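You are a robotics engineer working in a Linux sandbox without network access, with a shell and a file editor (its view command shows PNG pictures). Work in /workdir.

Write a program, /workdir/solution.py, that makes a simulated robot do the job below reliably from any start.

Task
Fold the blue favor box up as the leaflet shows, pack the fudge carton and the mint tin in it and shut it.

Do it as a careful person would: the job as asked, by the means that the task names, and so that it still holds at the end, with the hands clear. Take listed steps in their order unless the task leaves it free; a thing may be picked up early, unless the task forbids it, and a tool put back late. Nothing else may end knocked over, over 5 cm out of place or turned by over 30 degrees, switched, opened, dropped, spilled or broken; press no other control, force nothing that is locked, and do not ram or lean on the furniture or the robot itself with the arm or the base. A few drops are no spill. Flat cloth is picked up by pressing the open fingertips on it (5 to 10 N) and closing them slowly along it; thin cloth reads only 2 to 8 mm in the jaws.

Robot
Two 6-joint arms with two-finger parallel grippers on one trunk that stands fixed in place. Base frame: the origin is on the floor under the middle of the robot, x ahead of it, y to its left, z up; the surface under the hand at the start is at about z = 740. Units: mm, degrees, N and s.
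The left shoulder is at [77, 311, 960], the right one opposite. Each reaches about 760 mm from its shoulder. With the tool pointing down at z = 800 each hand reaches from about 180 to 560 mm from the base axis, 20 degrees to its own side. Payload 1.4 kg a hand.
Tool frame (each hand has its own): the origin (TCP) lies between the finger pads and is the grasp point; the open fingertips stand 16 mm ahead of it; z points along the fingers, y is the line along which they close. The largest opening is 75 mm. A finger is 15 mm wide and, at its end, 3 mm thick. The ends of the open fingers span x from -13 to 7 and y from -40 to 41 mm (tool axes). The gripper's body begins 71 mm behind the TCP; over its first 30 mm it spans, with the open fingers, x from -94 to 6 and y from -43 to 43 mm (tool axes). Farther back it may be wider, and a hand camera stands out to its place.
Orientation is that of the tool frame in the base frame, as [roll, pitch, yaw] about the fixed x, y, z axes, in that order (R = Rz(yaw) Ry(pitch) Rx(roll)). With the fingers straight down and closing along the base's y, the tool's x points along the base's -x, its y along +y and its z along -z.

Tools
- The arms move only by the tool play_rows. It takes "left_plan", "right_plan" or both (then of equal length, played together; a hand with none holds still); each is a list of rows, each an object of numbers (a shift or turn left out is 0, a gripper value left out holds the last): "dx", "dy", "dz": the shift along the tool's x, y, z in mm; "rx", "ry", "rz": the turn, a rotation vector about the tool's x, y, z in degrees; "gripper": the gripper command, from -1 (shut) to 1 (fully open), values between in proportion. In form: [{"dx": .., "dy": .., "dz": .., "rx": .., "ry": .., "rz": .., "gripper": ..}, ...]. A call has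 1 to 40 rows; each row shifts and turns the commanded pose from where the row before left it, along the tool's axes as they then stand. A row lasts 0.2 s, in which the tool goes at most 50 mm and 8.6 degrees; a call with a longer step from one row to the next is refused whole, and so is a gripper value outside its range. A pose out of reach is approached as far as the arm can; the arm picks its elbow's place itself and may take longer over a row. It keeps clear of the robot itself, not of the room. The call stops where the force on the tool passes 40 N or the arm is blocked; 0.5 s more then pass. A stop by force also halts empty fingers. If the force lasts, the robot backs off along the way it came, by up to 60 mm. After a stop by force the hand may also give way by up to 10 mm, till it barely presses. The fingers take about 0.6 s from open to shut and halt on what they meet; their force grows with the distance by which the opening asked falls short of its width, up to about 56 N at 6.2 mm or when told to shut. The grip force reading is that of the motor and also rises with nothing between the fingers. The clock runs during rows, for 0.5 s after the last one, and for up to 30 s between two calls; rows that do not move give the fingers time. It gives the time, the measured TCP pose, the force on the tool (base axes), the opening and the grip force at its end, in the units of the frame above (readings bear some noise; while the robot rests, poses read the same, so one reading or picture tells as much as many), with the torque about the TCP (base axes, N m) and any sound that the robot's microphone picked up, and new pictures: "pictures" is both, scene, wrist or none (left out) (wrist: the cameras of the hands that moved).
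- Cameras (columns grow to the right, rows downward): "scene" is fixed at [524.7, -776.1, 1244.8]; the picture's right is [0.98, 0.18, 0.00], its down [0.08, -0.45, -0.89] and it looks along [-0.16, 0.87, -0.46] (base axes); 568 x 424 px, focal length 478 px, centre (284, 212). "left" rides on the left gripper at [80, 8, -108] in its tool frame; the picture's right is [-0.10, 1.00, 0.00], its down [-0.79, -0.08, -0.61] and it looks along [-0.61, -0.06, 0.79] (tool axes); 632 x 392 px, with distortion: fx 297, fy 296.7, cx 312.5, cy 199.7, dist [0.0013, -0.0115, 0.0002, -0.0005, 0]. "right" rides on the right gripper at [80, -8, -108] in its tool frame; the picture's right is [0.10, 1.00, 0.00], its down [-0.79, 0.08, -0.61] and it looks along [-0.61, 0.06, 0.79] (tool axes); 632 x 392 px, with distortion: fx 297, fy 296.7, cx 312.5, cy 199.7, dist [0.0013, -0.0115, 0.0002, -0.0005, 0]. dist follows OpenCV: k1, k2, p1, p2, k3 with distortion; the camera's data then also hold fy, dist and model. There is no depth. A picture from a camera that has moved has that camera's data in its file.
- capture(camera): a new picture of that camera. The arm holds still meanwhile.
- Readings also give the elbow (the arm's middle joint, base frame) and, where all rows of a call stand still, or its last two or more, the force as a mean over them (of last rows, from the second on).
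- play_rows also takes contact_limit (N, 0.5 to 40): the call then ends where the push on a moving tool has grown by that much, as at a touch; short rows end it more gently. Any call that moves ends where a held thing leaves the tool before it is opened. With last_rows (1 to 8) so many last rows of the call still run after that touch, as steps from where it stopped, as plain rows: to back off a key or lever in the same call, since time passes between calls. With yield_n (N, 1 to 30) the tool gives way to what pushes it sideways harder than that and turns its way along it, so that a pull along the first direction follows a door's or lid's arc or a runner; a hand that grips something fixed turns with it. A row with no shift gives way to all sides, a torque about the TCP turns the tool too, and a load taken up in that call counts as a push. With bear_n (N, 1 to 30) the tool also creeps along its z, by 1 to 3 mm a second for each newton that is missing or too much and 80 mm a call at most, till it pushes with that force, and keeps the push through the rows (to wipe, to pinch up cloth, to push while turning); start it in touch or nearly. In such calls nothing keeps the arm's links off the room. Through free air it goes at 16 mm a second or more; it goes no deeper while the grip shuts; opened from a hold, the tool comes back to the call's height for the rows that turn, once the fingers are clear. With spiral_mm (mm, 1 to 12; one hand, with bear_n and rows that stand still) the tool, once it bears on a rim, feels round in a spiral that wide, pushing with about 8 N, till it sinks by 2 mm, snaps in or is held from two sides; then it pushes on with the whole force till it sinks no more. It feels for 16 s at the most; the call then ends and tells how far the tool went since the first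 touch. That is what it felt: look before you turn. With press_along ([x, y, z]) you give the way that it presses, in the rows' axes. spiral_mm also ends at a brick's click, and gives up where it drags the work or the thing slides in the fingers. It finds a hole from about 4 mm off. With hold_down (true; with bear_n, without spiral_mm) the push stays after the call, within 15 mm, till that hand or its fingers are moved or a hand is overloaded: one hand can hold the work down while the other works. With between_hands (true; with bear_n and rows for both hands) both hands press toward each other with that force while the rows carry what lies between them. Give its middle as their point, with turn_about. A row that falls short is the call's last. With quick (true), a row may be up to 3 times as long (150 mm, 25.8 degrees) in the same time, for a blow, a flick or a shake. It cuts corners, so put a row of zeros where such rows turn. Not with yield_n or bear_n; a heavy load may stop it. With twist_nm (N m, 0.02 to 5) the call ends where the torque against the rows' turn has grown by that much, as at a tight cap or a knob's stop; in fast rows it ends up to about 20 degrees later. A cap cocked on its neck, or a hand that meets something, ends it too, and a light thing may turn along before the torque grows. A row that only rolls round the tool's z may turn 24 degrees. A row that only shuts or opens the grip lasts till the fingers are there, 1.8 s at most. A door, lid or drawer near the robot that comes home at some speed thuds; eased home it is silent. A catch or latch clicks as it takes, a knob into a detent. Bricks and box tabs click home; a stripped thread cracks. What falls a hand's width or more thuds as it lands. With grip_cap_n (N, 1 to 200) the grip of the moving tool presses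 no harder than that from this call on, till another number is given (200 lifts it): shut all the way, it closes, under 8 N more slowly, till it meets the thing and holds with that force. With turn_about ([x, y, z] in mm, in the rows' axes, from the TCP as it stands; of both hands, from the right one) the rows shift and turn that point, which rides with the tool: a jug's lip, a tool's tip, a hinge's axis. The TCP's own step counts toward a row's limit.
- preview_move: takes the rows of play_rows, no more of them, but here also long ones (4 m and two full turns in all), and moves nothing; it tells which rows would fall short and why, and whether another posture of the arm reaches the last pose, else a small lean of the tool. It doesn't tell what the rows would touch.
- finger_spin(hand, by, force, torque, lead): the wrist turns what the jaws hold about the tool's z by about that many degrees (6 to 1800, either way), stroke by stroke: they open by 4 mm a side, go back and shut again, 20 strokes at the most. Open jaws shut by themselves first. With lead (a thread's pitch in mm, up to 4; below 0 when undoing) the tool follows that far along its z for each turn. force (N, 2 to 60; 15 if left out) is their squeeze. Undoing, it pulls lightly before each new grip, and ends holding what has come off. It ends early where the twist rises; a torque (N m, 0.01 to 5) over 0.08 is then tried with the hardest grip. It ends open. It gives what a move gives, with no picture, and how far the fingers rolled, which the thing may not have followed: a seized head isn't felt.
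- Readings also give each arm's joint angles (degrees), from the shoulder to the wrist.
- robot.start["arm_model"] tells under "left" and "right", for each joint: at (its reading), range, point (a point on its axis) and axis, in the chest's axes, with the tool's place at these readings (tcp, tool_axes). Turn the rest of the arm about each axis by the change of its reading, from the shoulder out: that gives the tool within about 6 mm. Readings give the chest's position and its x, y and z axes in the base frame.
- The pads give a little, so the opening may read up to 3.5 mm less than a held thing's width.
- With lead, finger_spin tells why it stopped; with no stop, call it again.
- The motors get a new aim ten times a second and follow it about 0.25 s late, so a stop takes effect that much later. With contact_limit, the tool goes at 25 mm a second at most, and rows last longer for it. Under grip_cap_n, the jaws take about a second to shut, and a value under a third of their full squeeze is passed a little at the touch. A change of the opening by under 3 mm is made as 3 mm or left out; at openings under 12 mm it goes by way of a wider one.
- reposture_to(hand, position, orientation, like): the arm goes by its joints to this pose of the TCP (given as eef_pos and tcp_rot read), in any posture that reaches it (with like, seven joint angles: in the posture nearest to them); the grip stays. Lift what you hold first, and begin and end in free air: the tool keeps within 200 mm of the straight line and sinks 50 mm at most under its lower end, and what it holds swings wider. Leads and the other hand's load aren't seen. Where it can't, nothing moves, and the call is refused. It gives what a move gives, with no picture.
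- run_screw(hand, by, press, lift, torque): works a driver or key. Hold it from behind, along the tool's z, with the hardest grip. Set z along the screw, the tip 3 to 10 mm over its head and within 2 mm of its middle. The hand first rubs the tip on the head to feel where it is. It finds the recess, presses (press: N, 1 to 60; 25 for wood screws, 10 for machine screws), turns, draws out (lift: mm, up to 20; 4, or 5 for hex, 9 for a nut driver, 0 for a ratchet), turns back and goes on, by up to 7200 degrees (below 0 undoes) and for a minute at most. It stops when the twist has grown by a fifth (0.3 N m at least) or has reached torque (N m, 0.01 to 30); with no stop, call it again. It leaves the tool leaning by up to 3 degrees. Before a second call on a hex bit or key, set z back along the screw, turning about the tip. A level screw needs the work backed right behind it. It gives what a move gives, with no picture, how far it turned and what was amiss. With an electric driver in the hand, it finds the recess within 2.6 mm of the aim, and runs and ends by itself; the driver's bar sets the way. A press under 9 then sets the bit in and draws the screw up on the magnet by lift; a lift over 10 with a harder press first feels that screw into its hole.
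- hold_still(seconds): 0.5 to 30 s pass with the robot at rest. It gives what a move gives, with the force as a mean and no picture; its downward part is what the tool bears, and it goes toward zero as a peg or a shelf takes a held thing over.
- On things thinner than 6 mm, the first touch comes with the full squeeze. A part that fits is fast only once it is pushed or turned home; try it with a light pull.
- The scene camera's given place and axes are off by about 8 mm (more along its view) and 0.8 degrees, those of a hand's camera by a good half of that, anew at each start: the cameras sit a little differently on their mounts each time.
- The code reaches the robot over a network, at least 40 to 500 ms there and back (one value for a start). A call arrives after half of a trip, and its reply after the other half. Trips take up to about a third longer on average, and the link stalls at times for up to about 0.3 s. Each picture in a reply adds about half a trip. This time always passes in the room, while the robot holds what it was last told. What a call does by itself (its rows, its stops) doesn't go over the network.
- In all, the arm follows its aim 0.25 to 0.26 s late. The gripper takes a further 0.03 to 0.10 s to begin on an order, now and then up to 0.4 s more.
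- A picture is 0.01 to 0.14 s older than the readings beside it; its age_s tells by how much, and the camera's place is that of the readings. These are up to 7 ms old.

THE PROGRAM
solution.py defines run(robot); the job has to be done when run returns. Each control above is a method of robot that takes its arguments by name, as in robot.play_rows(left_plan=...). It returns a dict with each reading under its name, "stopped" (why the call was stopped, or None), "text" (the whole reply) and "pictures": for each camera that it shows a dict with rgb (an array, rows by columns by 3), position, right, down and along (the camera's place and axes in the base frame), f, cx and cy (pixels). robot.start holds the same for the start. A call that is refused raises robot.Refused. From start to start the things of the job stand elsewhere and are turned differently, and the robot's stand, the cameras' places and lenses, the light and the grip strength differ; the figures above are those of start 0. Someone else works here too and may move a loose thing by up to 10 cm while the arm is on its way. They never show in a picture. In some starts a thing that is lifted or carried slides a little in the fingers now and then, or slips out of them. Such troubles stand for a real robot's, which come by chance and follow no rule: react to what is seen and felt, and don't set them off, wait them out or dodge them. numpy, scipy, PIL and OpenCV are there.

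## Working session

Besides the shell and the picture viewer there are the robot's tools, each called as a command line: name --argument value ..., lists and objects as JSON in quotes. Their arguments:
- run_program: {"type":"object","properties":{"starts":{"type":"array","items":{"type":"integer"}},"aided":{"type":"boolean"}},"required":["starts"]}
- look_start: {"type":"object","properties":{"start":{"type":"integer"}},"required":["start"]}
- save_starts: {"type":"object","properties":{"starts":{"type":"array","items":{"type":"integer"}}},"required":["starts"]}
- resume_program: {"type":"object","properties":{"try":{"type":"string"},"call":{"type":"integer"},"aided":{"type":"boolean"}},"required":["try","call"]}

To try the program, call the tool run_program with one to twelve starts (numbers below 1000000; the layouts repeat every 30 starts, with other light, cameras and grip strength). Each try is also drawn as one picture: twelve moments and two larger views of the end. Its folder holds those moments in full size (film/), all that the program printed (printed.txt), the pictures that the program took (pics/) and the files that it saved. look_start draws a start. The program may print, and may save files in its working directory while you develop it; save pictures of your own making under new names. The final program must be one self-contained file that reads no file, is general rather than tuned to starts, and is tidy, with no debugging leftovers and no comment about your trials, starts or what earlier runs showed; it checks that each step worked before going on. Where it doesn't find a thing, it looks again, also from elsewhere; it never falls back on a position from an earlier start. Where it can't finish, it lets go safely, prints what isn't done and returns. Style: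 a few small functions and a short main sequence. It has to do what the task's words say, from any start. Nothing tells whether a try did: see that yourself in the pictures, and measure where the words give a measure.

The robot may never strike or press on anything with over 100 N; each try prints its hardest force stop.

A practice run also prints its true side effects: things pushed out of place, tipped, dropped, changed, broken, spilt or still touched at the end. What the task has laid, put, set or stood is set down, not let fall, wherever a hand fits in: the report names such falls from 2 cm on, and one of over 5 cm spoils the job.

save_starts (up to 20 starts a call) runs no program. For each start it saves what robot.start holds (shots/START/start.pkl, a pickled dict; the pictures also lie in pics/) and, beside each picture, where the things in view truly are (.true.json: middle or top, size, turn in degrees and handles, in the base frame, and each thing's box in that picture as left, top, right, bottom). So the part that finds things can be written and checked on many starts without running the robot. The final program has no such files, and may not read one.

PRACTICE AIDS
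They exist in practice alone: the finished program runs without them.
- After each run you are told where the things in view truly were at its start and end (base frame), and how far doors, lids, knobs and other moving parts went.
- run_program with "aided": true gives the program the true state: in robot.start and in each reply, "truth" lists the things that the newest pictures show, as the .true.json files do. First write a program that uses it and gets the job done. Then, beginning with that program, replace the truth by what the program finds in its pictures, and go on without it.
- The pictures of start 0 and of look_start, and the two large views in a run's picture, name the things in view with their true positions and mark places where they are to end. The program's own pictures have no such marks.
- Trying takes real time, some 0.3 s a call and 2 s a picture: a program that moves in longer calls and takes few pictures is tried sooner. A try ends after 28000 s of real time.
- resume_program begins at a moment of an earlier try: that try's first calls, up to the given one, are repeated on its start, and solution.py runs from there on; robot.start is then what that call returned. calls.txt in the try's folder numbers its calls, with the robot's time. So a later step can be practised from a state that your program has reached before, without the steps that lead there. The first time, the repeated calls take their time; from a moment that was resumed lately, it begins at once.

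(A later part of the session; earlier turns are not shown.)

```bash
cd /workdir; cat src/f_prep.py src/g_fold.py
```

```text
class Frame:
    """Axes on the box: x along a hinge, away from the robot, y inward, z up.

    The hand on the outer side is the worker, the other the holder; the left hand works in a mirror image."""

    def __init__(self, rig, origin, inward):
        self.sight, self.origin, self.inward = rig.sight, np.r_[origin, 0], np.r_[inward, 0]
        mirror = 1 if (rot(Z, self.sight.state[2]) @ self.inward)[1] > 0 else -1
        self.mirror, (self.holder, self.worker) = np.array([1, mirror, 1]), rig.arms[::mirror]

    def place(self):
        x, y, turn = self.sight.state[:3]
        inward = rot(Z, turn) @ self.inward
        return [x, y, TABLE] + rot(Z, turn) @ self.origin, np.c_[np.cross(inward, Z) * self.mirror[1], inward, Z]

    def __call__(self, point, turn=np.eye(3), force=ZERO, opening=None):
        origin, axes = self.place()
        return Way(origin + axes @ point, axes @ turn @ DOWN * self.mirror, axes @ force, opening)

    def where(self, arm):
        origin, axes = self.place()
        return (arm.pose()[0] - origin) @ axes


def lifted(way, height, opening=None):
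    return Way(way.point + height * Z, way.axes, ZERO, opening)


# ---------------------------------------------------------------- finding and moving things

def calibrate(rig):
    """Finds the flat blank, and by it and the fingertips the errors of the arms and their cameras."""
    for arm in rig.arms:
        rig.grip(arm, 75)
    pairs = [rig.overlook(*place) for place in LOOKOUTS]
    for views in zip(*pairs):
        rig.sight.sight_fingers(views)
    views = sorted(sum(pairs, []), key=lambda view: -np.sum(view.blue[:200] > .3))
    seen = [view.arm for view in views if rig.learn([view], 0)]
    if any(arm not in seen for arm in rig.arms):
        raise Failed('the blank is not to be seen')


def locate(rig, name):
    """The x, y and heading of the carton or the tin."""
    for place in LOOKOUTS:
        votes, *found = max(view.find(name) for view in rig.overlook(*place))
        if votes > 1:
            return np.array(found)
    raise Failed(f'the {name} is not to be seen')


def grasp_at(arm, name, place):
    """The most upright grasp of a thing that the arm reaches."""
    outward = unit(np.r_[place[:2] - arm.pivots[0][:2], 0])
    along = place[2] if name == 'fudge carton' else heading(outward)
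    along = heading(outward) + wrap(along - heading(outward), 180)
    for lean in range(0, 41, 4):
        axes = rot(np.cross(outward, Z), lean) @ rot(Z, along) @ DOWN
        way = Way(np.r_[place[:2], TABLE + 9] + axes[:, 2] * (5 - 18 * abs(axes[2, 1])), axes)
        if min(arm.margin(way), arm.margin(lifted(way, 70))) > 5:
            return way
    raise Failed(f'the {name} is out of reach')


def pick(rig, name, place):
    """Takes a thing by its sides, after a close look; gives the arm that holds it."""
    arm = rig.left if place[1] > 0 else rig.right
    rig.make_room(arm)
    for _ in range(4):
        rig.travel({arm: [lifted(grasp_at(arm, name, place), 70, 75)]}, rest=1)
        votes, *seen = rig.views([arm])[0].find(name)
        if not votes:
            break
        shift, place = np.hypot(*(seen - place)[:2]), np.array(seen)
        if shift < 15:
            way = grasp_at(arm, name, place)
            rig.move({arm: [lifted(way, 25), way]}, speed=12, fix=1)
            rig.grip(arm, 0, grip_cap_n=22)
            check_held(arm, name)
            return arm
    raise Failed(f'the {name} is not where it was')


def check_held(arm, name):
    if abs(arm.width - LABELS[name][1]) > 6:
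        raise Failed(f'the {name} is not in the {arm.side} hand')


def set_down(rig, arm, name, path):
    """Carries the held thing along a path, sets it down at its end and lets go."""
    for way in path[:-1]:
        rig.move({arm: [way]}, rest=0)
        check_held(arm, name)
    rig.move({arm: [lifted(path[-1], 8)]}, speed=10, fix=1)
    rig.move({arm: [path[-1]._replace(force=-3 * Z)]}, speed=5)
    rig.grip(arm, arm.width + 12, grip_cap_n=200)
    rig.withdraw([arm])


def is_aside(place):
    return abs(place[1]) > 385 and np.hypot(place[0] - 60, abs(place[1]) - 300) < 465


def set_aside(rig, name):
    """Moves a thing to a bare spot of the table beyond the room that the folding needs."""
    place = locate(rig, name)
    if is_aside(place):
        return True
    view = rig.overlook(*LOOKOUTS[1])[int(place[1] < 0)]
    patch = np.stack(np.meshgrid(np.arange(-60, 61, 10), np.arange(-45, 46, 10), [0]), -1)
    spots = [np.array([x, y * view.arm.sign, TABLE + 4]) for y in (415, 440) for x in (380, 330, 430, 290)]
    spot = max(spots, key=lambda spot: round(np.mean(view.sample(view.cover, view.project(spot + patch)) < 0), 1))
    arm = pick(rig, name, place)
    set_down(rig, arm, name, [lifted(arm.goal, 18), Way(spot + 18 * Z, DOWN), Way(spot, DOWN)])


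def off_station(rig, station):
    """How far the box has to be shifted and turned to stand at a station."""
    shift, turn = np.r_[station[:2] - rig.sight.state[:2], 0], wrap(station[2] - rig.sight.state[2])
    return shift, turn


def drag(rig, station):
    """Slides the flat blank toward a station under the fingertips: with one hand, or with both to turn it."""
    (x, y, now), turn = rig.sight.state[:3], off_station(rig, station)[1]
    middle = np.array([x, y, TABLE + 3]) - 50 * rot(Z, now) @ X
    shift = np.r_[station[:2], TABLE + 3] - 50 * rot(Z, station[2]) @ X - middle
    if np.linalg.norm(shift) > 45:
        turn, spots = 0, {rig.left if middle[1] > 0 else rig.right: ZERO}
    else:
        turn = np.clip(turn, -50, 50)
        spots = {arm: 30 * rot(Z, now) @ X + arm.sign * 100 * rot(Z, -turn / 2) @ Y for arm in rig.arms}
    paths = {}
    for arm, spot in spots.items():
        points = np.array([middle + shift * k + rot(Z, turn * k) @ spot for k in np.linspace(0, 1, 7)])
        pulls = 4.5 * unit(np.gradient(points, axis=0)) - 6 * Z
        axes = rot(X, -25 * arm.sign) @ rot(Y, -12) @ DOWN
        paths[arm] = [Way(points[0], axes), Way(points[0], axes, -6 * Z)] + [
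            Way(point, axes, pull) for point, pull in zip(points[1:], pulls[1:])] + [Way(points[-1], axes, -6 * Z)]
    rig.hover({arm: [lifted(path[0], 40, 0)] for arm, path in paths.items()})
    rig.move(paths, speed=10)
    rig.withdraw(paths, 60)
    rig.sight.state[:3] = *(middle + shift + 50 * rot(Z, now + turn) @ X)[:2], now + turn


def carry(rig, station):
    """Slides the box toward a station by one of its raised sides, as far as one grip allows."""
    (x, y, now), (shift, turn), choices = rig.sight.state[:3], off_station(rig, station), []
    for arm in rig.arms:
        for v, flip in ((-89, 0), (-89, 180), (89, 0), (89, 180)):
            path, margins = [], [np.inf]
            for k in np.linspace(0, 1, 9):
                way = Way([x, y, TABLE + 30] + shift * k + rot(Z, now + turn * k) @ Y * v, rot(Z, now + turn * k + flip) @ DOWN)
                margins.append(arm.margin(lifted(way, 50)))
                if margins[-1] < 6:
                    break
                path.append(way)
            choices.append((len(path), min(margins[:len(path) + 1]), arm, path))
    count, _, arm, path = max(choices, key=lambda choice: choice[:2])
    if count < 2:
        raise Failed('the box is out of reach')
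    rig.make_room(arm)
    rig.hover({arm: [lifted(path[0], 50, 50)]})
    rig.move({arm: path[:1]}, speed=10, fix=1)
    rig.grip(arm, 0)
    rig.move({arm: path}, speed=10, turn=4, fix=1)
    rig.grip(arm, 50)
    rig.withdraw([arm], 80)
    rig.sight.state[:3] += np.r_[shift[:2], turn] * (count - 1) / 8


def bring(rig, station):
    """Gets the box to the station that suits the next step."""
    for _ in range(12):
        shift, turn = off_station(rig, station)
        if np.linalg.norm(shift) < 16 and abs(turn) < 6:
            return
        flat = min(rig.sight[f'{side} side'] for side in SIDES) < 65
        (drag if flat else carry)(rig, station)
        rig.survey()
    raise Failed('the box does not come to its place')


# ---------------------------------------------------------------- folding

def polar(angle, radius):
    """A point of a panel that stands at an angle on the frame's hinge."""
    return radius * np.array([0, -cos(angle), sin(angle)])


def normal(angle):
    return np.array([0, sin(angle), cos(angle)])


def lean(angle):
    return rot(Z, 7) @ rot(X, angle) @ rot(Y, 3)


def hold(rig, frame, x, y):
    """The holder pins the card to the table with its shut fingers, leaning away from the worker."""
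    holder, away = frame.holder, rot(X, -35) @ rot(Y, np.interp(frame([x, y, 0]).point[0], [300, 460], [12, -5]))
    rig.hover({holder: [frame([x, y, 110], away, opening=0), frame([x, y, 65], away)],
               frame.worker: [frame([0, -110, 120], lean(12), opening=75)]})
    rig.move({holder: [frame([x, y, 20], away)]}, rest=0)
    rig.move({holder: [frame([x, y, 4], away), frame([x, y, 4], away, -14 * Z)]}, speed=8)


def meet(rig, frame, width, push):
    """Slides the outer fingertip along the table up to a panel's edge; gives the table's height as felt."""
    worker, upright = frame.worker, lean(9)
    worker.use(frame.mirror * [-2, -28, 16])
    rig.hover({worker: [frame([0, -width - 15, 45], upright, opening=56), frame([0, -width - 15, 30], upright)]})
    rig.move({worker: [frame([0, -width - 15, 20], upright), frame([0, -width - 15, 0], upright, -3 * Z)]}, speed=10)
    table = frame.where(worker)[2]
    forces = [0, .6 * push, -2], [0, push, -3], [0, push, -3], [0, push, -6]
    rig.move({worker: [frame([0, 2 - width, table], upright, force) for force in forces]}, speed=5)
    return table


def lift(rig, frame, width, drop, top, stance):
    """Follows a panel's edge, which sticks to the pad, up its arc; drop is the edge's height over the fingertip.

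    For each angle, stance gives the finger's lean and the forces along and across the panel."""
    worker, aim = frame.worker, frame.where(frame.worker)
    for _ in range(20):
        point = frame.where(worker) * [0, 1, 1]
        angle = heading([-point[1], point[2] + drop])
        if angle > top - 3:
            return angle
        if np.linalg.norm(point + drop * Z) < .6 * width:
            break
        ahead = min(top, angle + 700 / width)
        lag = np.clip((aim - point) @ normal(angle), -10, 25)
        aim = point + polar(ahead, width) - polar(angle, width) + lag * normal(ahead)
        tilt, along, across = stance(ahead)
        rig.move({worker: [frame(aim, lean(tilt), across * normal(ahead) - polar(ahead, along))]}, speed=6, rest=0)
    raise Failed('the panel slipped off the finger')


def nip(rig, frame, width, top, stance):
    """Lifts a flat panel by the friction of a pad on its edge, far enough for it to stay off the table."""
    worker = frame.worker
    lift(rig, frame, width, -meet(rig, frame, width, 8), top, stance)
    rig.wait(2)
    away = Way(worker.goal.point + frame.place()[1] @ polar(top, 4), worker.goal.axes)
    rig.move({worker: [away, frame([0, -width - 20, 35], lean(9))]}, speed=10, rest=0)


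def reach_under(rig, frame, width, rest, top, push, force):
    """Raises a panel that stands at the angle rest to the angle top; gives the table's height as felt."""
    table = meet(rig, frame, width * cos(rest), 6)
    lift(rig, frame, width, width * sin(rest) - table, top, lambda angle: (4, np.interp(angle, [25, 70], [push, 0]), force))
    return table


def overbend(rig, frame, width, table, top, moment):
    """Bends a steep panel over to the angle top, holds it there and eases off."""
    worker, hinge, more = frame.worker, (table + 3) * Z, 0

    def at(angle):
        reach = width - np.interp(angle, [110, 150], [18, 11])
        return frame(hinge + polar(angle, reach), lean(np.interp(angle, [60, 150], [4, 28])),
                     normal(angle) * moment / reach - more * Z, 44)
    worker.use(frame.mirror * [-2, -22, 16])
    rig.move({worker: [at(angle) for angle in np.linspace(82, top - 8, 7)]}, speed=6, rest=0)
    for _ in range(7):
        rig.move({worker: [at(top)]}, rest=3)
        _, y, z = frame.where(worker) - hinge
        short = top - heading([-y, z]) % 360
        if short < 1.5:
            break
        more += min(4, .3 * short)
    rig.wait(8)
    back = [frame(polar(angle, width - 10), lean(20)) for angle in np.linspace(top, 55, 5)]
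    rig.move({worker: back + [frame([0, -width, 90], lean(20))]}, speed=10)


def crease(rig, name, hinge, inward, width, pin, top, moment):
    """Folds up a panel that lies on the table; one that fell just short before is bent farther."""
    frame, rest = Frame(rig, hinge, inward), rig.sight[name]
    if rest > .45 * top:
        rig.extra[name] += max(3, top - (rest + 3) / .6)
    hold(rig, frame, *pin)
    if rest < 8:
        nip(rig, frame, width, 36, lambda angle: (9 - .35 * angle, 8, moment / width))
        rest = rig.sight[name] = 11
    table = reach_under(rig, frame, width, rest, 72, 6, moment / width)
    overbend(rig, frame, width, table, top + rig.extra[name], moment)
    rig.withdraw([frame.holder])
    rig.sight[name] = .6 * top


def fold_side(rig, side):
    crease(rig, f'{side} side', (0, -86.5 * SIDES[side]), (0, SIDES[side]), 51.3, (0, 100), 152, 130)
    rig.sight[f'{side} front ear'] = rig.sight[f'{side} back ear'] = -12  # the base bends them back a little


def fold_wing(rig, side):
    crease(rig, f'{side} lid wing', (-182, -82 * SIDES[side]), (0, SIDES[side]), 44.5, (8, 92), 155, 90)


def fold_flap(rig):
    crease(rig, 'lid flap', (-225.6, 0), (1, 0), 44.4, (-28, 72), 90, 120)


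def fold_ear(rig, side, end):
    """Grips an ear of a raised side and turns it in."""
    frame, name, start = Frame(rig, (0, 0), (-1, 0)), f'{side} {end} ear', rig.sight[f'{side} {end} ear']
    worker, far, back = frame.worker, SIDES[side] * frame.mirror[1] * -1, 1 if end == 'back' else -1

    def along(angle):
        return np.array([-far * sin(angle), back * cos(angle), 0])

    def at(angle, up=0, opening=None):
        point = [87.5 * far, 58 * back, 31 + up] + (43 + 3 * far) * along(angle)
        return frame(point, rot(Z, wrap(heading(along(75)), 180) + far * back * (max(angle, 25) - 75)), ZERO, opening)
    hold(rig, frame, 0, 200 if end == 'back' else 90)
    rig.hover({worker: [at(start, 74, 64), at(start, 39)]})
    rig.move({worker: [at(start)]}, speed=10, fix=1)
    rig.move({worker: [at(max(start, 25), -2, 0)]}, speed=4, rest=3)
    if worker.width < 1:
        raise Failed(f'the {name} is not between the fingers')
    rig.move({worker: [at(angle) for angle in between(max(start, 25), 150, 10)]}, speed=8)
    rig.wait(8)
    rig.move({worker: [at(angle) for angle in between(150, 90, 4)]}, speed=8)
    rig.grip(worker, 30)
    rig.withdraw(rig.arms)
    rig.sight[name] = 88


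def on_inner_wall(front, top, reach):
    """A point so far beyond the front wall's upper edge, for these angles of that wall and of what follows it."""
    return 1.5 * Z + polar(front, 51.25) + polar(front + top, reach)


def lift_front(rig, frame, flat):
    """Lifts the front wall, with the wall top and the inner wall, far enough to stay off the table."""
    width = 106.5
    if flat:
        nip(rig, frame, width, 30, lambda angle: (9 - .8 * angle, 9, 1.5))
        rig.sight['wall top'] = 15
    reach_under(rig, frame, width, 7, 75, 3, 1.5)
    rig.move({frame.worker: [frame(polar(50, width), lean(10)), frame([0, -125, 100], lean(20))]}, speed=12, rest=0)
    rig.withdraw([frame.holder])
    rig.sight['front wall'], rig.sight['wall top'] = 30, 25


def inner_finger(frame, point, tilt, opening, force=ZERO):
    return frame(point - rot(X, tilt) @ Y * opening / 2, rot(X, tilt), force, opening)


def roll_front(rig, frame, front, rest):
    """Stands the front wall up and rolls the inner wall over the ears, till the fingers straddle both."""
    worker, top = frame.worker, 52.75 * Z

    def behind(front, rest):
        angle = front + rest
        if rest > 75:  # a wall that has sprung back is pushed by the outer finger
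            return inner_finger(frame, polar(front, 42) + 60 * rot(X, 35) @ Y, 35, 58, 2 * normal(front))
        point = on_inner_wall(front, rest, 38) - max(1.5, 25.5 - .3 * angle) * normal(angle)
        return inner_finger(frame, point, np.interp(angle, [90, 180], [25, 5]), 56, 2 * normal((front + angle) / 2))
    keys = [*np.linspace((front, rest), (50, 70), 5), (70, 72), (88, 72)]
    path = [behind(*angles) for angles in (keys if rest <= 75 else np.linspace((front, rest), (90, rest), 5))]
    away = Way(path[0].point - 18 * frame.place()[1][:, 1], path[0].axes)
    rig.hover({worker: [lifted(away, 70, 56), away]})
    for way in path:
        rig.move({worker: [way]}, speed=6, rest=0)
    rig.move({worker: [inner_finger(frame, top + polar(a, 40) - 1.5 * normal(a), 45 - a / 4.5, 56, 4 * normal(a))
                       for a in (170, 180)]}, speed=6)
    for a in (15, 30, 45):
        point = top + 6.85 * Y + polar(180 + a, 36) - 1.5 * normal(180 + a)
        opening = point[1] + 1.5 + max(0, 10 - a / 3)
        rig.move({worker: [inner_finger(frame, point, max(0, 5 - a / 6), opening, [0, .8, -5 * cos(a)])]}, speed=4, rest=2)


def lock_front(rig, frame):
    """Pinches both walls together at their foot, where the tabs drag on the floor, and presses the tabs home."""
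    worker, rig.clicks = frame.worker, 0

    def pinch(height, opening, down):
        rig.move({worker: [frame([0, max(3.5, opening / 2 - 2), height], force=[0, .8, -down], opening=opening)]}, speed=3, rest=3)
    for _ in range(3):
        pinch(5, 32, 4)
        pinch(7, 0, -1)
        if worker.width < 12:
            break
    for _ in range(3):
        pinch(7, 13, 0)
        pinch(28, 13, -2)
        pinch(26, 0, 0)
        rig.grip(worker, 0, grip_cap_n=10)
        for force in 10, 16, 22:
            pinch(20, 0, force)
        pinch(18, 0, 0)
        rig.grip(worker, 13, grip_cap_n=200)
        if rig.clicks > 1:
            break
    rig.grip(worker, 40)


def fold_front(rig):
    frame, front, rest = Frame(rig, (61.5, 0), (-1, 0)), rig.sight['front wall'], rig.sight['wall top'] + rig.sight['inner wall']
    _, y, z = on_inner_wall(front, rest, 55)
    hold(rig, frame, 0, 82)
    if y < -60 and z < 35:
        return lift_front(rig, frame, z < 10)
    roll_front(rig, frame, front, rest)
    lock_front(rig, frame)
    rig.withdraw(rig.arms, 120)
    rig.sight['front wall'], rig.sight['wall top'], rig.sight['inner wall'] = 90, 84, 96
```

```bash
cd /workdir; cat src/h_shut.py src/i_main.py; cat dev.py; cat build.sh; cat dry2.py; cat lg.sh
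```

```text
def on_lid(back, lid, reach, out):
    """A point so far along the lid and so far outside it, for these angles of the back wall and the lid."""
    return 1.5 * Z + polar(back, 51) + polar(back + lid, reach) - out * normal(back + lid)


def on_flap(back, lid, flap, reach, out=0):
    return on_lid(back, lid, 113.1, 0) + polar(back + lid + flap, reach) - out * normal(back + lid + flap)


def raise_back(rig):
    """Draws the back wall up by the lid's flap, so that wall and lid stay off the table."""
    frame = Frame(rig, (-61.5, 0), (1, 0))
    worker, keys = frame.worker, [(0, 0, 72), (30, 5, 62), (55, 6, 52), (75, 6, 40), (40, 2, 60)]

    def at(angles, reach=17, opening=None):
        turn = rot(X, 90 - sum(angles)) @ rot(Y, -28)
        return frame(on_flap(*angles, reach), turn, normal(angles[0]) * min(1, angles[0] / 60), opening)
    hold(rig, frame, 0, 55)
    rig.hover({worker: [at(keys[0], 110, 60), at(keys[0], 70)]})
    rig.move({worker: [at(keys[0])]}, speed=10, fix=1)
    rig.grip(worker, 0)
    for start, end in zip(keys, keys[1:]):
        if end == keys[-1]:
            rig.wait(6)
        rig.move({worker: [at(angles) for angles in between(start, end, 5)]}, speed=12)
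    rig.move({worker: [at(keys[-1], 17, 0), at(keys[-1], 20, 75), at(keys[-1], 55)]}, speed=2)
    rig.travel({worker: [frame([0, -130, 200], rot(X, 20) @ rot(Y, -30))]})
    rig.withdraw([frame.holder])
    rig.sight['back wall'] = 33


# ---------------------------------------------------------------- packing and shutting

def pack(rig, name):
    """Sets a thing into its half of the box; true once it is seen there."""
    place, frame = locate(rig, name), Frame(rig, (0, 0), (1, 0))
    origin, axes = frame.place()
    if (np.abs((place[:2] - origin[:2]) @ axes[:2, :2]) < [75, 45]).all():
        return True
    arm = pick(rig, name, place)
    spot = frame([36 if name == 'fudge carton' else -34, -3, 7], rot(Z, -90 * arm.sign))
    beside = Way(spot.point + [0, 150 * arm.sign, 18], spot.axes)
    path = [lifted(beside, 50), lifted(spot, 68), spot]
    set_down(rig, arm, name, [lifted(arm.goal, 18 if arm is rig.left else 68)] + path)


def push_lid(frame, back, lid, reach=80, out=3):
    """The worker's shut fingertips push on the outside of the lid."""
    angle = back + lid
    force = normal(angle) * (out < 5) * np.interp(angle, [50, 105], [1, 160 / reach])
    return frame(on_lid(back, lid, reach, out) - 20 * X, rot(X, np.interp(angle, [36, 110], [70, 45])) @ rot(Y, -15), force)


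def lower_lid(rig, frame):
    """Pushes the back wall upright and the lid over, while the holder keeps the box down by its front rim."""
    worker, holder, level = frame.worker, frame.holder, rot(X, -68)
    start = rig.sight['back wall'], rig.sight['lid']
    rig.hover({holder: [frame([0, 170, 110], level, opening=0), frame([0, 104, 75], level)]})
    under = push_lid(frame, *start, out=22)
    rig.hover({worker: [frame([0, -230, 200], rot(X, 40) @ rot(Y, -15), opening=0),
                        Way(under.point - 100 * frame.place()[1][:, 1], under.axes)]})
    rig.move({holder: [frame([0, 104, 62], level)], worker: [push_lid(frame, *start, out=22)]}, speed=12, fix=1)
    rig.move({holder: [frame([0, 104, 56], level, force) for force in ([0, 0, -6], [0, -5, -14])]}, speed=5)
    keys = start, (70, start[1] + 4), (88, start[1] + 10), (90, max(35, start[1] + 10)), (90, 55)
    for start, end in zip(keys, keys[1:]):
        rig.move({worker: [push_lid(frame, *angles) for angles in between(start, end, 3)]}, speed=8)
    rig.move({worker: [push_lid(frame, 90, 55)]}, fix=1)
    rig.move({holder: [frame([0, 104, 56], level, -5 * Z), frame([0, 106, 64], level), frame([0, 165, 70], level)]}, speed=8)
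    rig.move({holder: [frame([0, 165, 115], level)], worker: [push_lid(frame, 90, 62)]}, speed=6)
    rig.move({worker: [push_lid(frame, 90, 60, 52)]}, speed=5, fix=2)


def tuck_flap(rig, frame):
    """One finger keeps the lid down, the other bends the flap in behind the front wall; the back is backed up."""
    backer, tucker = frame.worker, frame.holder

    def fingers(front, tilt, opening, force):
        return frame(front - rot(X, -tilt) @ Y * opening / 2, rot(X, -tilt) @ rot(Y, -5), force, opening)

    def flap(lid, angle, push=0, up=0):
        front = on_flap(90, lid, angle, 27, 1.5)
        below = (front - on_lid(90, lid, 0, 1.5)) @ normal(90 + lid)
        return fingers(front + up * Z, np.degrees(np.arcsin(below / 48)) + lid - 90, 46, push * normal(90 + lid + angle) - Z)

    def press(lid, tilt, opening, push):
        return fingers(on_lid(90, lid, 70, 1.5) + rot(X, -tilt) @ Y * (opening + 2), tilt, opening, -push * Z)

    def behind(y, push=0, z=44):
        return frame([0, y, z], rot(X, 38) @ rot(Y, -12), [0, push, -.3 * push])
    rig.move({tucker: [frame([0, 165, 150], rot(X, -30)), flap(61, 60, 0, 22)]}, speed=15, fix=1)
    rig.move({tucker: [flap(61, 66, 1)]}, speed=4)
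    rig.move({backer: [push_lid(frame, 90, 61, 40, 18), behind(-22, 0, 85), behind(-22)]}, speed=12, rest=0)
    rig.move({backer: [behind(-3)]}, speed=5, fix=1)
    for lid, angle, push in ((61, 80, 2.3), (61, 95, 3.8), (62, 107, 4.5), (68, 107, 4.5), (73, 105, 4.3)):
        rig.move({tucker: [flap(lid, angle, push)], backer: [behind(-3, push + 1)]}, speed=4)
    rig.move({tucker: [press(74, 17, 58, 1), press(75, 14, 75, 2)], backer: [behind(-3, 3), behind(-3, 2)]}, speed=3)
    for lid, push in ((82, 3), (88, 2.5)):
        rig.move({tucker: [press(lid, 14, 75, push)]}, speed=5)
    rig.wait(8)
    rig.move({backer: [behind(-30), behind(-60, 0, 120)]}, speed=15)
    rig.withdraw([tucker])


def shut(rig):
    frame = Frame(rig, (-61.5, 0), (1, 0))
    lower_lid(rig, frame)
    tuck_flap(rig, frame)
    rig.sight['back wall'], rig.sight['lid'], rig.sight['lid flap'] = 89, 90, 88


# ---------------------------------------------------------------- the job

# Stations: the x, y and heading of the box that give both hands room for a step.
FOR_SIDES, FOR_ENDS, FOR_WINGS, FOR_LID = np.array([[455, 0, 0], [345, 80, 90], [482, 0, 0], [340, 25, 100.]])


def attempt(rig, what, step, tries=4):
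    """Repeats a step until it finds its aim met; after trouble the hands back off and look again."""
    for _ in range(tries):
        try:
            if step():
                return
        except (Failed, rig.robot.Refused) as trouble:
            print(f'Trouble while trying to {what}: {trouble}')
            rig.recover()
    raise Failed(f'could not {what}')


def fold(rig, station, least, action, *arguments):
    """Works on the card until the pictures show its hinges at these least angles."""
    def step():
        rig.survey(least)
        if all(rig.sight[name] >= angle for name, angle in least.items()):
            return True
        bring(rig, station)
        action(rig, *arguments)
    attempt(rig, 'fold the ' + ' and the '.join(least), step, 6)


def run(robot):
    rig = Rig(robot)
    try:
        attempt(rig, 'find the blank', lambda: calibrate(rig) or True)
        for name in LABELS:
            attempt(rig, f'set the {name} aside', lambda: set_aside(rig, name), 6)
        for side in SIDES:
            fold(rig, FOR_SIDES, {f'{side} side': 82}, fold_side, side)
        for side in SIDES:
            fold(rig, FOR_ENDS, {f'{side} front ear': 80}, fold_ear, side, 'front')
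        fold(rig, FOR_ENDS, {'front wall': 84, 'wall top': 40, 'inner wall': 40}, fold_front)
        for side in SIDES:
            fold(rig, FOR_ENDS, {f'{side} back ear': 78}, fold_ear, side, 'back')
        for side in SIDES:
            fold(rig, FOR_WINGS, {f'{side} lid wing': 87}, fold_wing, side)
        fold(rig, FOR_LID, {'lid flap': 42}, fold_flap)
        fold(rig, FOR_LID, {'back wall': 24}, raise_back)
        for name in LABELS:
            attempt(rig, f'pack the {name}', lambda: pack(rig, name), 6)
        fold(rig, FOR_LID, {'back wall': 80, 'lid': 82}, shut)
        print('The box is folded, packed and shut.')
    except Failed as trouble:
        print(f'The job is not finished: {trouble}.')


# ======== dev hooks
import pickle, base64, sys, time, traceback
np.set_printoptions(precision=0, suppress=True, linewidth=200)
def log(*a): open('log.txt','a').write(' '.join(map(str,a))+'\n')
TRUTH={}; CALLS=[0]; REC=[]; NOW=[0]; PICS=[0]; STEP=[0]; VERB=0; STOP=None; RESUME=None; KEEP=0; TRIES=9
def short(n): return ''.join(w[0] for w in n.split()) if ' ' in n else n
def caller():
    fr=sys._getframe(2)
    while fr.f_code.co_name in('move','travel','hover','grip','withdraw','play','learn','wait','survey','_move','<listcomp>'): fr=fr.f_back
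    return fr
_take=Rig.take
def take(self,reply):
    CALLS[0]+=1; NOW[0]=reply['time']; PICS[0]+=bool(reply.get('pictures'))
    TRUTH.update({t['name'].replace('blue favor box','').strip() or 'box':t for t in reply.get('truth',[])})
    for k in reply['text'].splitlines():
        if 'heard' in k or 'out of reach' in k: log('   !',k[:150])
    if reply['stopped']: log('   ! stop',reply['stopped'][:200])
    return _take(self,reply)
Rig.take=take
def truepose():
    b=TRUTH.get('box'); return b and np.array([*b['centre'][:2],b['yaw']-90])
_learn=Rig.learn
def learn(self,views,moved,folded=()):
    if KEEP: REC.append(dict(views=[(v.lens,v.arm.side,v.joints,v.mount) for v in views],moved=moved,folded=list(folded),state=self.sight.state.copy(),cov=self.sight.covariance.copy(),truth=dict(TRUTH),call=CALLS[0]))
    t0=time.process_time(); ok=_learn(self,views,moved,folded); s=self.sight; t=truepose(); txt=''
    if t is not None:
        d=s.state[:3]-t; d[2]=wrap(d[2]); txt=f'err {d} '
        txt+=' '.join(f'{short(n)}={s[n]:.0f}/{TRUTH[n]["now"]:.0f}' for n in NAMES if n in TRUTH and 'now' in TRUTH[n] and (n in folded or abs(s[n]-TRUTH[n]['now'])>4))
    else: txt=' '.join(f'{short(n)}={s[n]:.0f}' for n in folded)
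    if VERB or not ok or folded or s.match<.62: log(f'  #{CALLS[0]} {caller().f_code.co_name}',"".join(v.arm.side[0] for v in views),'ok' if ok else 'FAIL',f'{s.match:.2f}',s.state[:3],txt,f'{time.process_time()-t0:.0f}s')
    return ok
Rig.learn=learn
_mv=Rig.move
def _move(self,paths,*a,**k):
    _mv(self,paths,*a,**k)
    if VERB>1:
        fr=caller(); f=fr.f_locals.get('frame'); name=fr.f_code.co_name
        if VERB>2 or name in WATCH:
            log(f'    {CALLS[0]} {name}:{fr.f_lineno-fr.f_code.co_firstlineno}',*[f'{a.side[0]}{f.where(a) if f else a.pose()[0]} d{(a.pose()[0]-a.goal.point)@(f.place()[1] if f else np.eye(3))} w{a.width:.0f}' for a in paths],
                *[f'{short(n)}={TRUTH[n]["now"]:.0f}' for n in SHOW if n in TRUTH and changed(n)])
Rig.move=_move
WATCH=(); SHOW=NAMES[1:]; LAST={}
def changed(n):
    v=TRUTH[n].get('now',0)
    if abs(v-LAST.get(n,0))<1.5: return False
    LAST[n]=v; return True
_attempt=attempt
class Done(BaseException): pass
def attempt(rig,what,step,tries=4):
    STEP[0]+=1
    if RESUME and STEP[0]<RESUME[0]: return
    pickle.dump((STEP[0],CALLS[0],[a.__dict__ for a in rig.arms],rig.sight.state,rig.sight.covariance,TRUTH),open(f'mark_{STEP[0]}.pkl','wb'))
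    if STOP and STEP[0]>STOP: raise Done
    log(f'== {STEP[0]} {what} call {CALLS[0]} t {NOW[0]:.0f}')
    _attempt(rig,what,step,min(tries,TRIES))
_recover=Rig.recover
def recover(self):
    e=sys.exc_info(); log(f'  TROUBLE #{CALLS[0]}',e[1],[f'{t.name}:{t.lineno}' for t in traceback.extract_tb(e[2])[1:-1]]); _recover(self)
Rig.recover=recover
_init=Rig.__init__
def init(self,robot):
    if not RESUME: return _init(self,robot)
    self.robot,self.sight,self.clicks,self.extra=robot,Sight(),0,Counter()
    self.left,self.right=self.arms=[Arm.__new__(Arm),Arm.__new__(Arm)]
    for a,d in zip(self.arms,RESUME[2]): a.__dict__=d
    for a in self.arms: a.__dict__.setdefault('gains',np.array(GAINS[a.side]))
    CALLS[0]=RESUME[1]; self.sight.state,self.sight.covariance=RESUME[3:5]; TRUTH.update(RESUME[5])
Rig.__init__=init
Way.__reduce__=lambda s:(tuple,(tuple(s),))
_run=run
def run(robot):
    if RESUME:
        for d in RESUME[2]: d['goal']=Way(*d['goal'])
    try: _run(robot)
    except Done: pass
    finally:
        log('END call',CALLS[0],'t',NOW[0],'pics',PICS[0])
        if KEEP: pickle.dump(REC,open('rec.pkl','wb'))
#!/bin/bash
# build.sh 'python settings' [run step [as step]]
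cd /workdir; cat src/*.py dev.py > solution.py; echo "$1" >> solution.py
if [ -n "$2" ]; then f=$(ls runs/$2*/mark_$3.pkl); echo "RESUME=list(pickle.loads(base64.b64decode('$(base64 -w0 $f)'))); RESUME[0]=${4:-$3}" >> solution.py
python3 - <<PY
import pickle
exec(open('tr.py').read().split("if __name__")[0])
m=pickle.load(open('$f','rb')); print('resume','$(dirname $f)',m[1])
if 'gains' not in m[2][0]:
    st=pickle.load(open('shots/%s/start.pkl'%'$(dirname $f)'.split('start')[1],'rb')); open('solution.py','a').write('GAINS=%r\n'%{s:Arm(st,s).gains.tolist() for s in SIDES})
else: open('solution.py','a').write("GAINS=dict(left=0,right=0)\n")
PY
fi
python3 -c "exec(open('solution.py').read())"
import pickle,sys,types,glob
for f in sorted(glob.glob('src/*.py')): exec(open(f).read())
np.set_printoptions(precision=0,suppress=True,linewidth=200)
ST=pickle.load(open('shots/0/start.pkl','rb'))
KS=np.array([[-95.5,34.3,-82.5,6.7],[-28.8,43.3,-73.5,9.6],[-22.1,-10.5,-25.7,8.4],[91,6.8,-128.5,12.2],[-37.5,-1.2,-154.2,27]]); KT=np.r_[KS,KS[:3]*[1,-1,1,1],[[0,0,10,8]]]
def balls(a,q):
    p,R,P,A=a.chain(q); C=p+(KT[:,:3]*[1,a.sign,1])@R.T
    w=a.width/2; F=np.array([[0,s*(w+1.5),13,5] for s in (1,-1)]+[[-6,s*(w+5),-10,9] for s in (1,-1)]+[[-14,s*(w+8),-35,12] for s in (1,-1)]); F[:,1]=F[:,1].clip(-40,40)
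    return np.r_[C,p+F[:,:3]@R.T,[P[3],P[4]+A[4]*30.9,P[4]-A[4]*27.7,(P[3]+P[4])/2],np.linspace(P[2],P[3],8)[:-1]],np.r_[KT[:,3],F[:,3],49.2,33.3,34.7,30.1,[35]*7]
class Dry(Rig):
    def __init__(s,pose,angles={}):
        Rig.__init__(s,types.SimpleNamespace(start=ST)); s.sight.state[:3]=pose; s.q={a:a.joints for a in s.arms}; s.n=0
        for k,v in angles.items(): s.sight[k]=v
        s.reset(); s.overlook(*LOOKOUTS[0]); s.reset()
    def reset(s): s.m=(99,); s.gap=(999,); s.n=0; s.body=(999,)
    def play(s,ticks,**k):
        fr=sys._getframe(1)
        while fr.f_code.co_name in('move','travel','hover','grip','withdraw'): fr=fr.f_back
        tag=f'{fr.f_code.co_name}:{fr.f_lineno}'; s.n+=len(ticks)*.2+.8
        for t in ticks:
            for a,(q,w) in t.items():
                s.q[a]=q; m=np.minimum(q-a.range[:,0],a.range[:,1]-q); m[2]=q[2]-15
                s.m=min(s.m,(round(m.min()),a.side,int(m.argmin())+1,tag))
                if w is not None: a.width=max(w,2)
                P,A=a.chain(q)[:2]; c=P+A@[91,7*a.sign,-128]; s.body=min(s.body,(round(min(np.hypot(max(c[0]-148,0),max(c[2]-858,0))-27,c[0]-76)),a.side,tag))
            (A,ra),(B,rb)=(balls(a,s.q[a]) for a in s.arms)
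            D=np.linalg.norm(A[:,None]-B[None],axis=2)-ra[:,None]-rb
            s.gap=min(s.gap,(round(D.min()),tag,*map(int,np.unravel_index(D.argmin(),D.shape))))
        for a in s.arms: a.joints=a.wanted.copy() if a.goal.force[1]==0 or 'lift' not in tag else a.solve(a.goal._replace(point=a.goal.point-6*Z),a.wanted)[0]
    clicks=property(lambda s:2,lambda s,v:None)
    def wait(s,t): s.n+=t
    def views(s,arms): s.n+=1; return [types.SimpleNamespace(find=lambda n:(5,*s.item))]*2
    def learn(s,*a): return True
check_held=lambda *a:None
def locate(g,n): g.overlook(*LOOKOUTS[0]); return np.array(g.item,float)
def trial(pose,fn,*args,angles={},item=None):
    g=Dry(pose,angles); g.item=item
    try: fn(g,*args); g.overlook(*LOOKOUTS[0])
    except Failed as e:
        import traceback; return str(e)+' '+str([f'{t.name}:{t.lineno}' for t in traceback.extract_tb(e.__traceback__)[1:-2]])
    return g.m,g.gap,g.body,round(g.n)
if __name__=='__main__':
  print('look',trial(FOR_SIDES,lambda g:[g.overlook(*p) for p in LOOKOUTS]))
  for s in SIDES:
    print(s,'side',trial(FOR_SIDES,fold_side,s)); print('wing',trial(FOR_WINGS,fold_wing,s))
    for e in('front','back'): print(e,'ear',trial(FOR_ENDS,fold_ear,s,e,angles={f'{s} {e} ear':-20}))
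  for a in(0,22,51): print('front',trial(FOR_ENDS,fold_front,angles={'front wall':a,'wall top':a*a/26}))
  for f in(fold_flap,raise_back): print(f.__name__,trial(FOR_LID,f))
  print('shut',trial(FOR_LID,shut,angles={'back wall':33}))
  print('pack',trial(FOR_LID,pack,'fudge carton',item=(380,415,0)),trial(FOR_LID,pack,'mint tin',item=(380,-415,0)))
  up={'left side':88,'right side':88}
  for a,b in((FOR_SIDES,FOR_ENDS),(FOR_ENDS,FOR_WINGS),(FOR_WINGS,FOR_LID)): print('carry',trial(a,bring,b,angles=up))
  for p in((403,-22,16),(516,-263,-52),(537,53,-47),(315,-37,-177),(423,166,-178),(499,109,108)): print(p,trial(p,bring,FOR_SIDES))
#!/bin/bash
# lg.sh [n last runs] [exclude regex]
for d in $(ls -d /workdir/runs/*|tail -${1:-1}); do echo $d; cat $d/log.txt | sed -E 's/\.( +|\])/\1/g; s/\[ +/[/g; s/  +/ /g; s/-0\b/0/g' | grep -vE "${2:-zzzz}"; grep -A22 Traceback $d/printed.txt; done; true
```

```bash
cd /workdir; wc steps.py; python3 dry2.py; ls runs | tail -5; cat sub.py
```

```text
  145   525 10335 steps.py
look ((17, 'left', 4, 'overlook:107'), (91, 'overlook:107', 5, 5), (181, 'left', 'overlook:107'), 16)
left side ((15, 'right', 4, 'hold:21'), (51, 'lift:55', 6, 11), (150, 'left', 'hold:24'), 60)
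wing ((19, 'left', 4, 'hold:21'), (30, 'lift:55', 6, 11), (38, 'right', 'meet:32'), 59)
front ear ((19, 'right', 4, 'hold:21'), (82, 'fold_ear:142', 3, 15), (78, 'right', 'hold:24'), 46)
back ear ((11, 'left', 4, 'fold_ear:137'), (59, 'fold_ear:139', 3, 15), (88, 'right', 'hold:24'), 46)
right side ((15, 'left', 4, 'hold:21'), (51, 'lift:55', 12, 6), (150, 'right', 'hold:24'), 60)
wing ((19, 'right', 4, 'hold:21'), (30, 'lift:55', 12, 6), (38, 'left', 'meet:32'), 59)
front ear ((19, 'right', 4, 'hold:21'), (64, 'fold_ear:144', 16, 15), (41, 'left', 'fold_ear:138'), 46)
back ear ((17, 'left', 6, 'fold_ear:142'), (50, 'fold_ear:139', 16, 15), (48, 'left', 'fold_ear:144'), 45)
front ((19, 'right', 4, 'hold:21'), (71, 'lift:55', 10, 6), (74, 'right', 'hold:24'), 56)
front ((18, 'right', 4, 'overlook:107'), (37, 'fold_front:228', 6, 6), (71, 'left', 'pinch:200'), 61)
front ((18, 'right', 4, 'overlook:107'), (37, 'fold_front:228', 6, 6), (71, 'left', 'pinch:200'), 57)
fold_flap ((19, 'left', 4, 'hold:21'), (29, 'lift:55', 16, 6), (50, 'left', 'hold:24'), 59)
raise_back ((20, 'left', 4, 'hold:21'), (25, 'raise_back:27', 22, 17), (57, 'left', 'hold:24'), 48)
shut ((16, 'right', 5, 'lower_lid:64'), (18, 'tuck_flap:97', 10, 2), (33, 'left', 'lower_lid:70'), 83)
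pack ((20, 'left', 4, 'overlook:107'), (93, 'overlook:107', 5, 5), (111, 'left', 'pick:80'), 33) ((20, 'left', 4, 'overlook:107'), (93, 'overlook:107', 5, 5), (115, 'right', 'pick:80'), 36)
carry ((16, 'left', 6, 'carry:169'), (96, 'overlook:107', 5, 5), (90, 'left', 'carry:169'), 50)
carry ((9, 'left', 4, 'carry:171'), (96, 'overlook:107', 5, 5), (94, 'left', 'carry:167'), 50)
carry ((9, 'left', 4, 'carry:166'), (96, 'overlook:107', 5, 5), (80, 'left', 'carry:169'), 52)
(403, -22, 16) ((20, 'left', 4, 'overlook:107'), (91, 'overlook:107', 5, 5), (45, 'right', 'drag:144'), 32)
(516, -263, -52) ((20, 'left', 4, 'overlook:107'), (93, 'overlook:107', 5, 5), (68, 'left', 'drag:144'), 35)
(537, 53, -47) ((20, 'left', 4, 'overlook:107'), (91, 'overlook:107', 5, 5), (70, 'left', 'drag:144'), 34)
(315, -37, -177) ((20, 'left', 4, 'overlook:107'), (92, 'drag:143', 5, 5), (23, 'right', 'drag:144'), 76)
(423, 166, -178) ((20, 'left', 4, 'overlook:107'), (90, 'overlook:107', 5, 5), (23, 'right', 'drag:144'), 80)
(499, 109, 108) ((20, 'left', 4, 'overlook:107'), (92, 'drag:143', 5, 5), (46, 'left', 'drag:144'), 63)
078_start22
079_start22
080_start22
081_start22
082_start22
import glob
def sub(a,b,f=None):
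    F=[f] if f else [g for g in sorted(glob.glob('/workdir/src/*.py')) if a in open(g).read()]
    assert len(F)==1,(F,a); s=open(F[0]).read(); assert s.count(a)==1,(s.count(a),a); open(F[0],'w').write(s.replace(a,b))
def between(a,b,new):
    F=[g for g in sorted(glob.glob('/workdir/src/*.py')) if a in open(g).read()]; assert len(F)==1,(F,a)
    s=open(F[0]).read(); i=s.index(a); j=s.index(b,i+1) if b else len(s); open(F[0],'w').write(s[:i]+new+s[j:])
```

```bash
cd /workdir; ./lg.sh 1 | sed -E 's/ (wt|iw)=[0-9-]+\/[0-9]+//g' | tail -60
```

```text
/workdir/runs/082_start22
== 13 fold the lid flap call 376 t 0
 #378 step lr ok 0.86 [474 7 0] err [-8 4 0] lf=2/0 1s
 #381 carry l ok 0.83 [473 5 0] err [-9 2 0] 0s
 #390 bring lr ok 0.68 [389 21 63] err [-9 2 0] 1s
 #393 carry l ok 0.70 [389 21 62] err [-9 2 -1] 0s
 #402 bring lr ok 0.91 [339 30 100] err [-9 2 0] 1s
 #404 hold lr ok 0.79 [338 30 100] err [-10 2 0] 1s
 #408 meet r ok 0.83 [340 28 100] err [-8 1 0] 0s
 411 lift:16 r[-5 -39 2] d[-5 10 -6] w57 fw=90 wt=85 iw=94 lf=5 ls=91 lfe=90 lbe=88 llw=96 rs=91 rfe=90 rbe=88 rlw=92
 412 lift:16 r[-5 -37 9] d[-5 -3 -9] w57 lf=15
 413 lift:16 r[-4 -31 22] d[-4 -5 -6] w57 lf=35
 #417 meet r ok 0.64 [340 30 100] err [-8 3 0] 0s
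 420 lift:16 r[-4 -38 4] d[-4 9 -3] w56 lf=25
 421 lift:16 r[-4 -35 11] d[-4 -3 -3] w57 lf=34
 422 lift:16 r[-4 -26 21] d[-4 -2 -2] w56 lf=53
 423 lift:16 r[-4 -16 27] d[-4 -3 -1] w56 lf=70
 424 lift:16 r[-4 -13 28] d[-4 -3 -1] w56 lf=74
 425 overbend:9 r[-3 1 25] d[-3 5 -1] w45 lf=92
 426 overbend:11 r[-3 6 25] d[-3 6 -1] w45 lf=102
 428 overbend:19 r[-1 -46 85] d[-1 -2 -5] w44 lf=61
 #431 step lr ok 0.86 [339 28 100] err [-8 1 0] lf=62/61 1s
== 14 fold the back wall call 431 t 1029
 #433 step lr ok 0.85 [339 28 100] err [-8 1 0] bw=0/0 2s
 #435 hold lr ok 0.82 [338 30 100] err [-9 3 0] 1s
 438 raise_back:9 r[-2 -187 62] d[-2 -1 -6] w60 ls=89
 #439 raise_back r ok 0.76 [340 27 100] err [-13 1 2] lf=65/61 ls=85/89 0s
 441 raise_back:10 r[0 -170 15] d[0 0 -2] w60
 443 raise_back:15 r[1 -132 104] d[1 3 -5] w2 bw=26 lid=10 lf=59
 444 raise_back:15 r[4 -72 153] d[4 5 -4] w2 bw=54 lf=47
 ! right hand out of reach, approached as far as the arm can: row 5 (row 5: the arm would meet the other arm; short by 9.0 mm and 1.0 degrees)
 TROUBLE #445 a hand could not follow its path ['step:1220', 'raise_back:1109', '_move:1283', 'move:585']
 ! left hand out of reach, approached as far as the arm can: row 1 (row 1: the arm would meet the other arm; short by 13.0 mm and 2.0 degrees)
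 #453 step lr ok 0.76 [346 82 91] err [-10 2 0] bw=29/29 2s
== 15 pack the mint tin call 453 t 1074
 TROUBLE #463 the mint tin is not in the right hand ['<lambda>:1242', 'pack:1124', 'pick:751']
 482 set_down:3 r[436 -343 809] d[2 0 -3] w49 bw=29 lid=0 lf=58
 483 set_down:3 r[309 -72 814] d[-3 -1 -1] w49 lf=61
 484 set_down:3 r[314 80 812] d[2 1 -3] w49
 486 set_down:5 r[309 75 750] d[-2 -4 -5] w49 bw=27
 487 set_down:6 r[310 74 741] d[-2 -5 -6] w49
 489 set_down:8 r[314 77 848] d[2 -1 -2] w60
 TROUBLE #497 the mint tin is not to be seen ['<lambda>:1242', 'pack:1120']
END call 503 t 1175.2 pics 24
```

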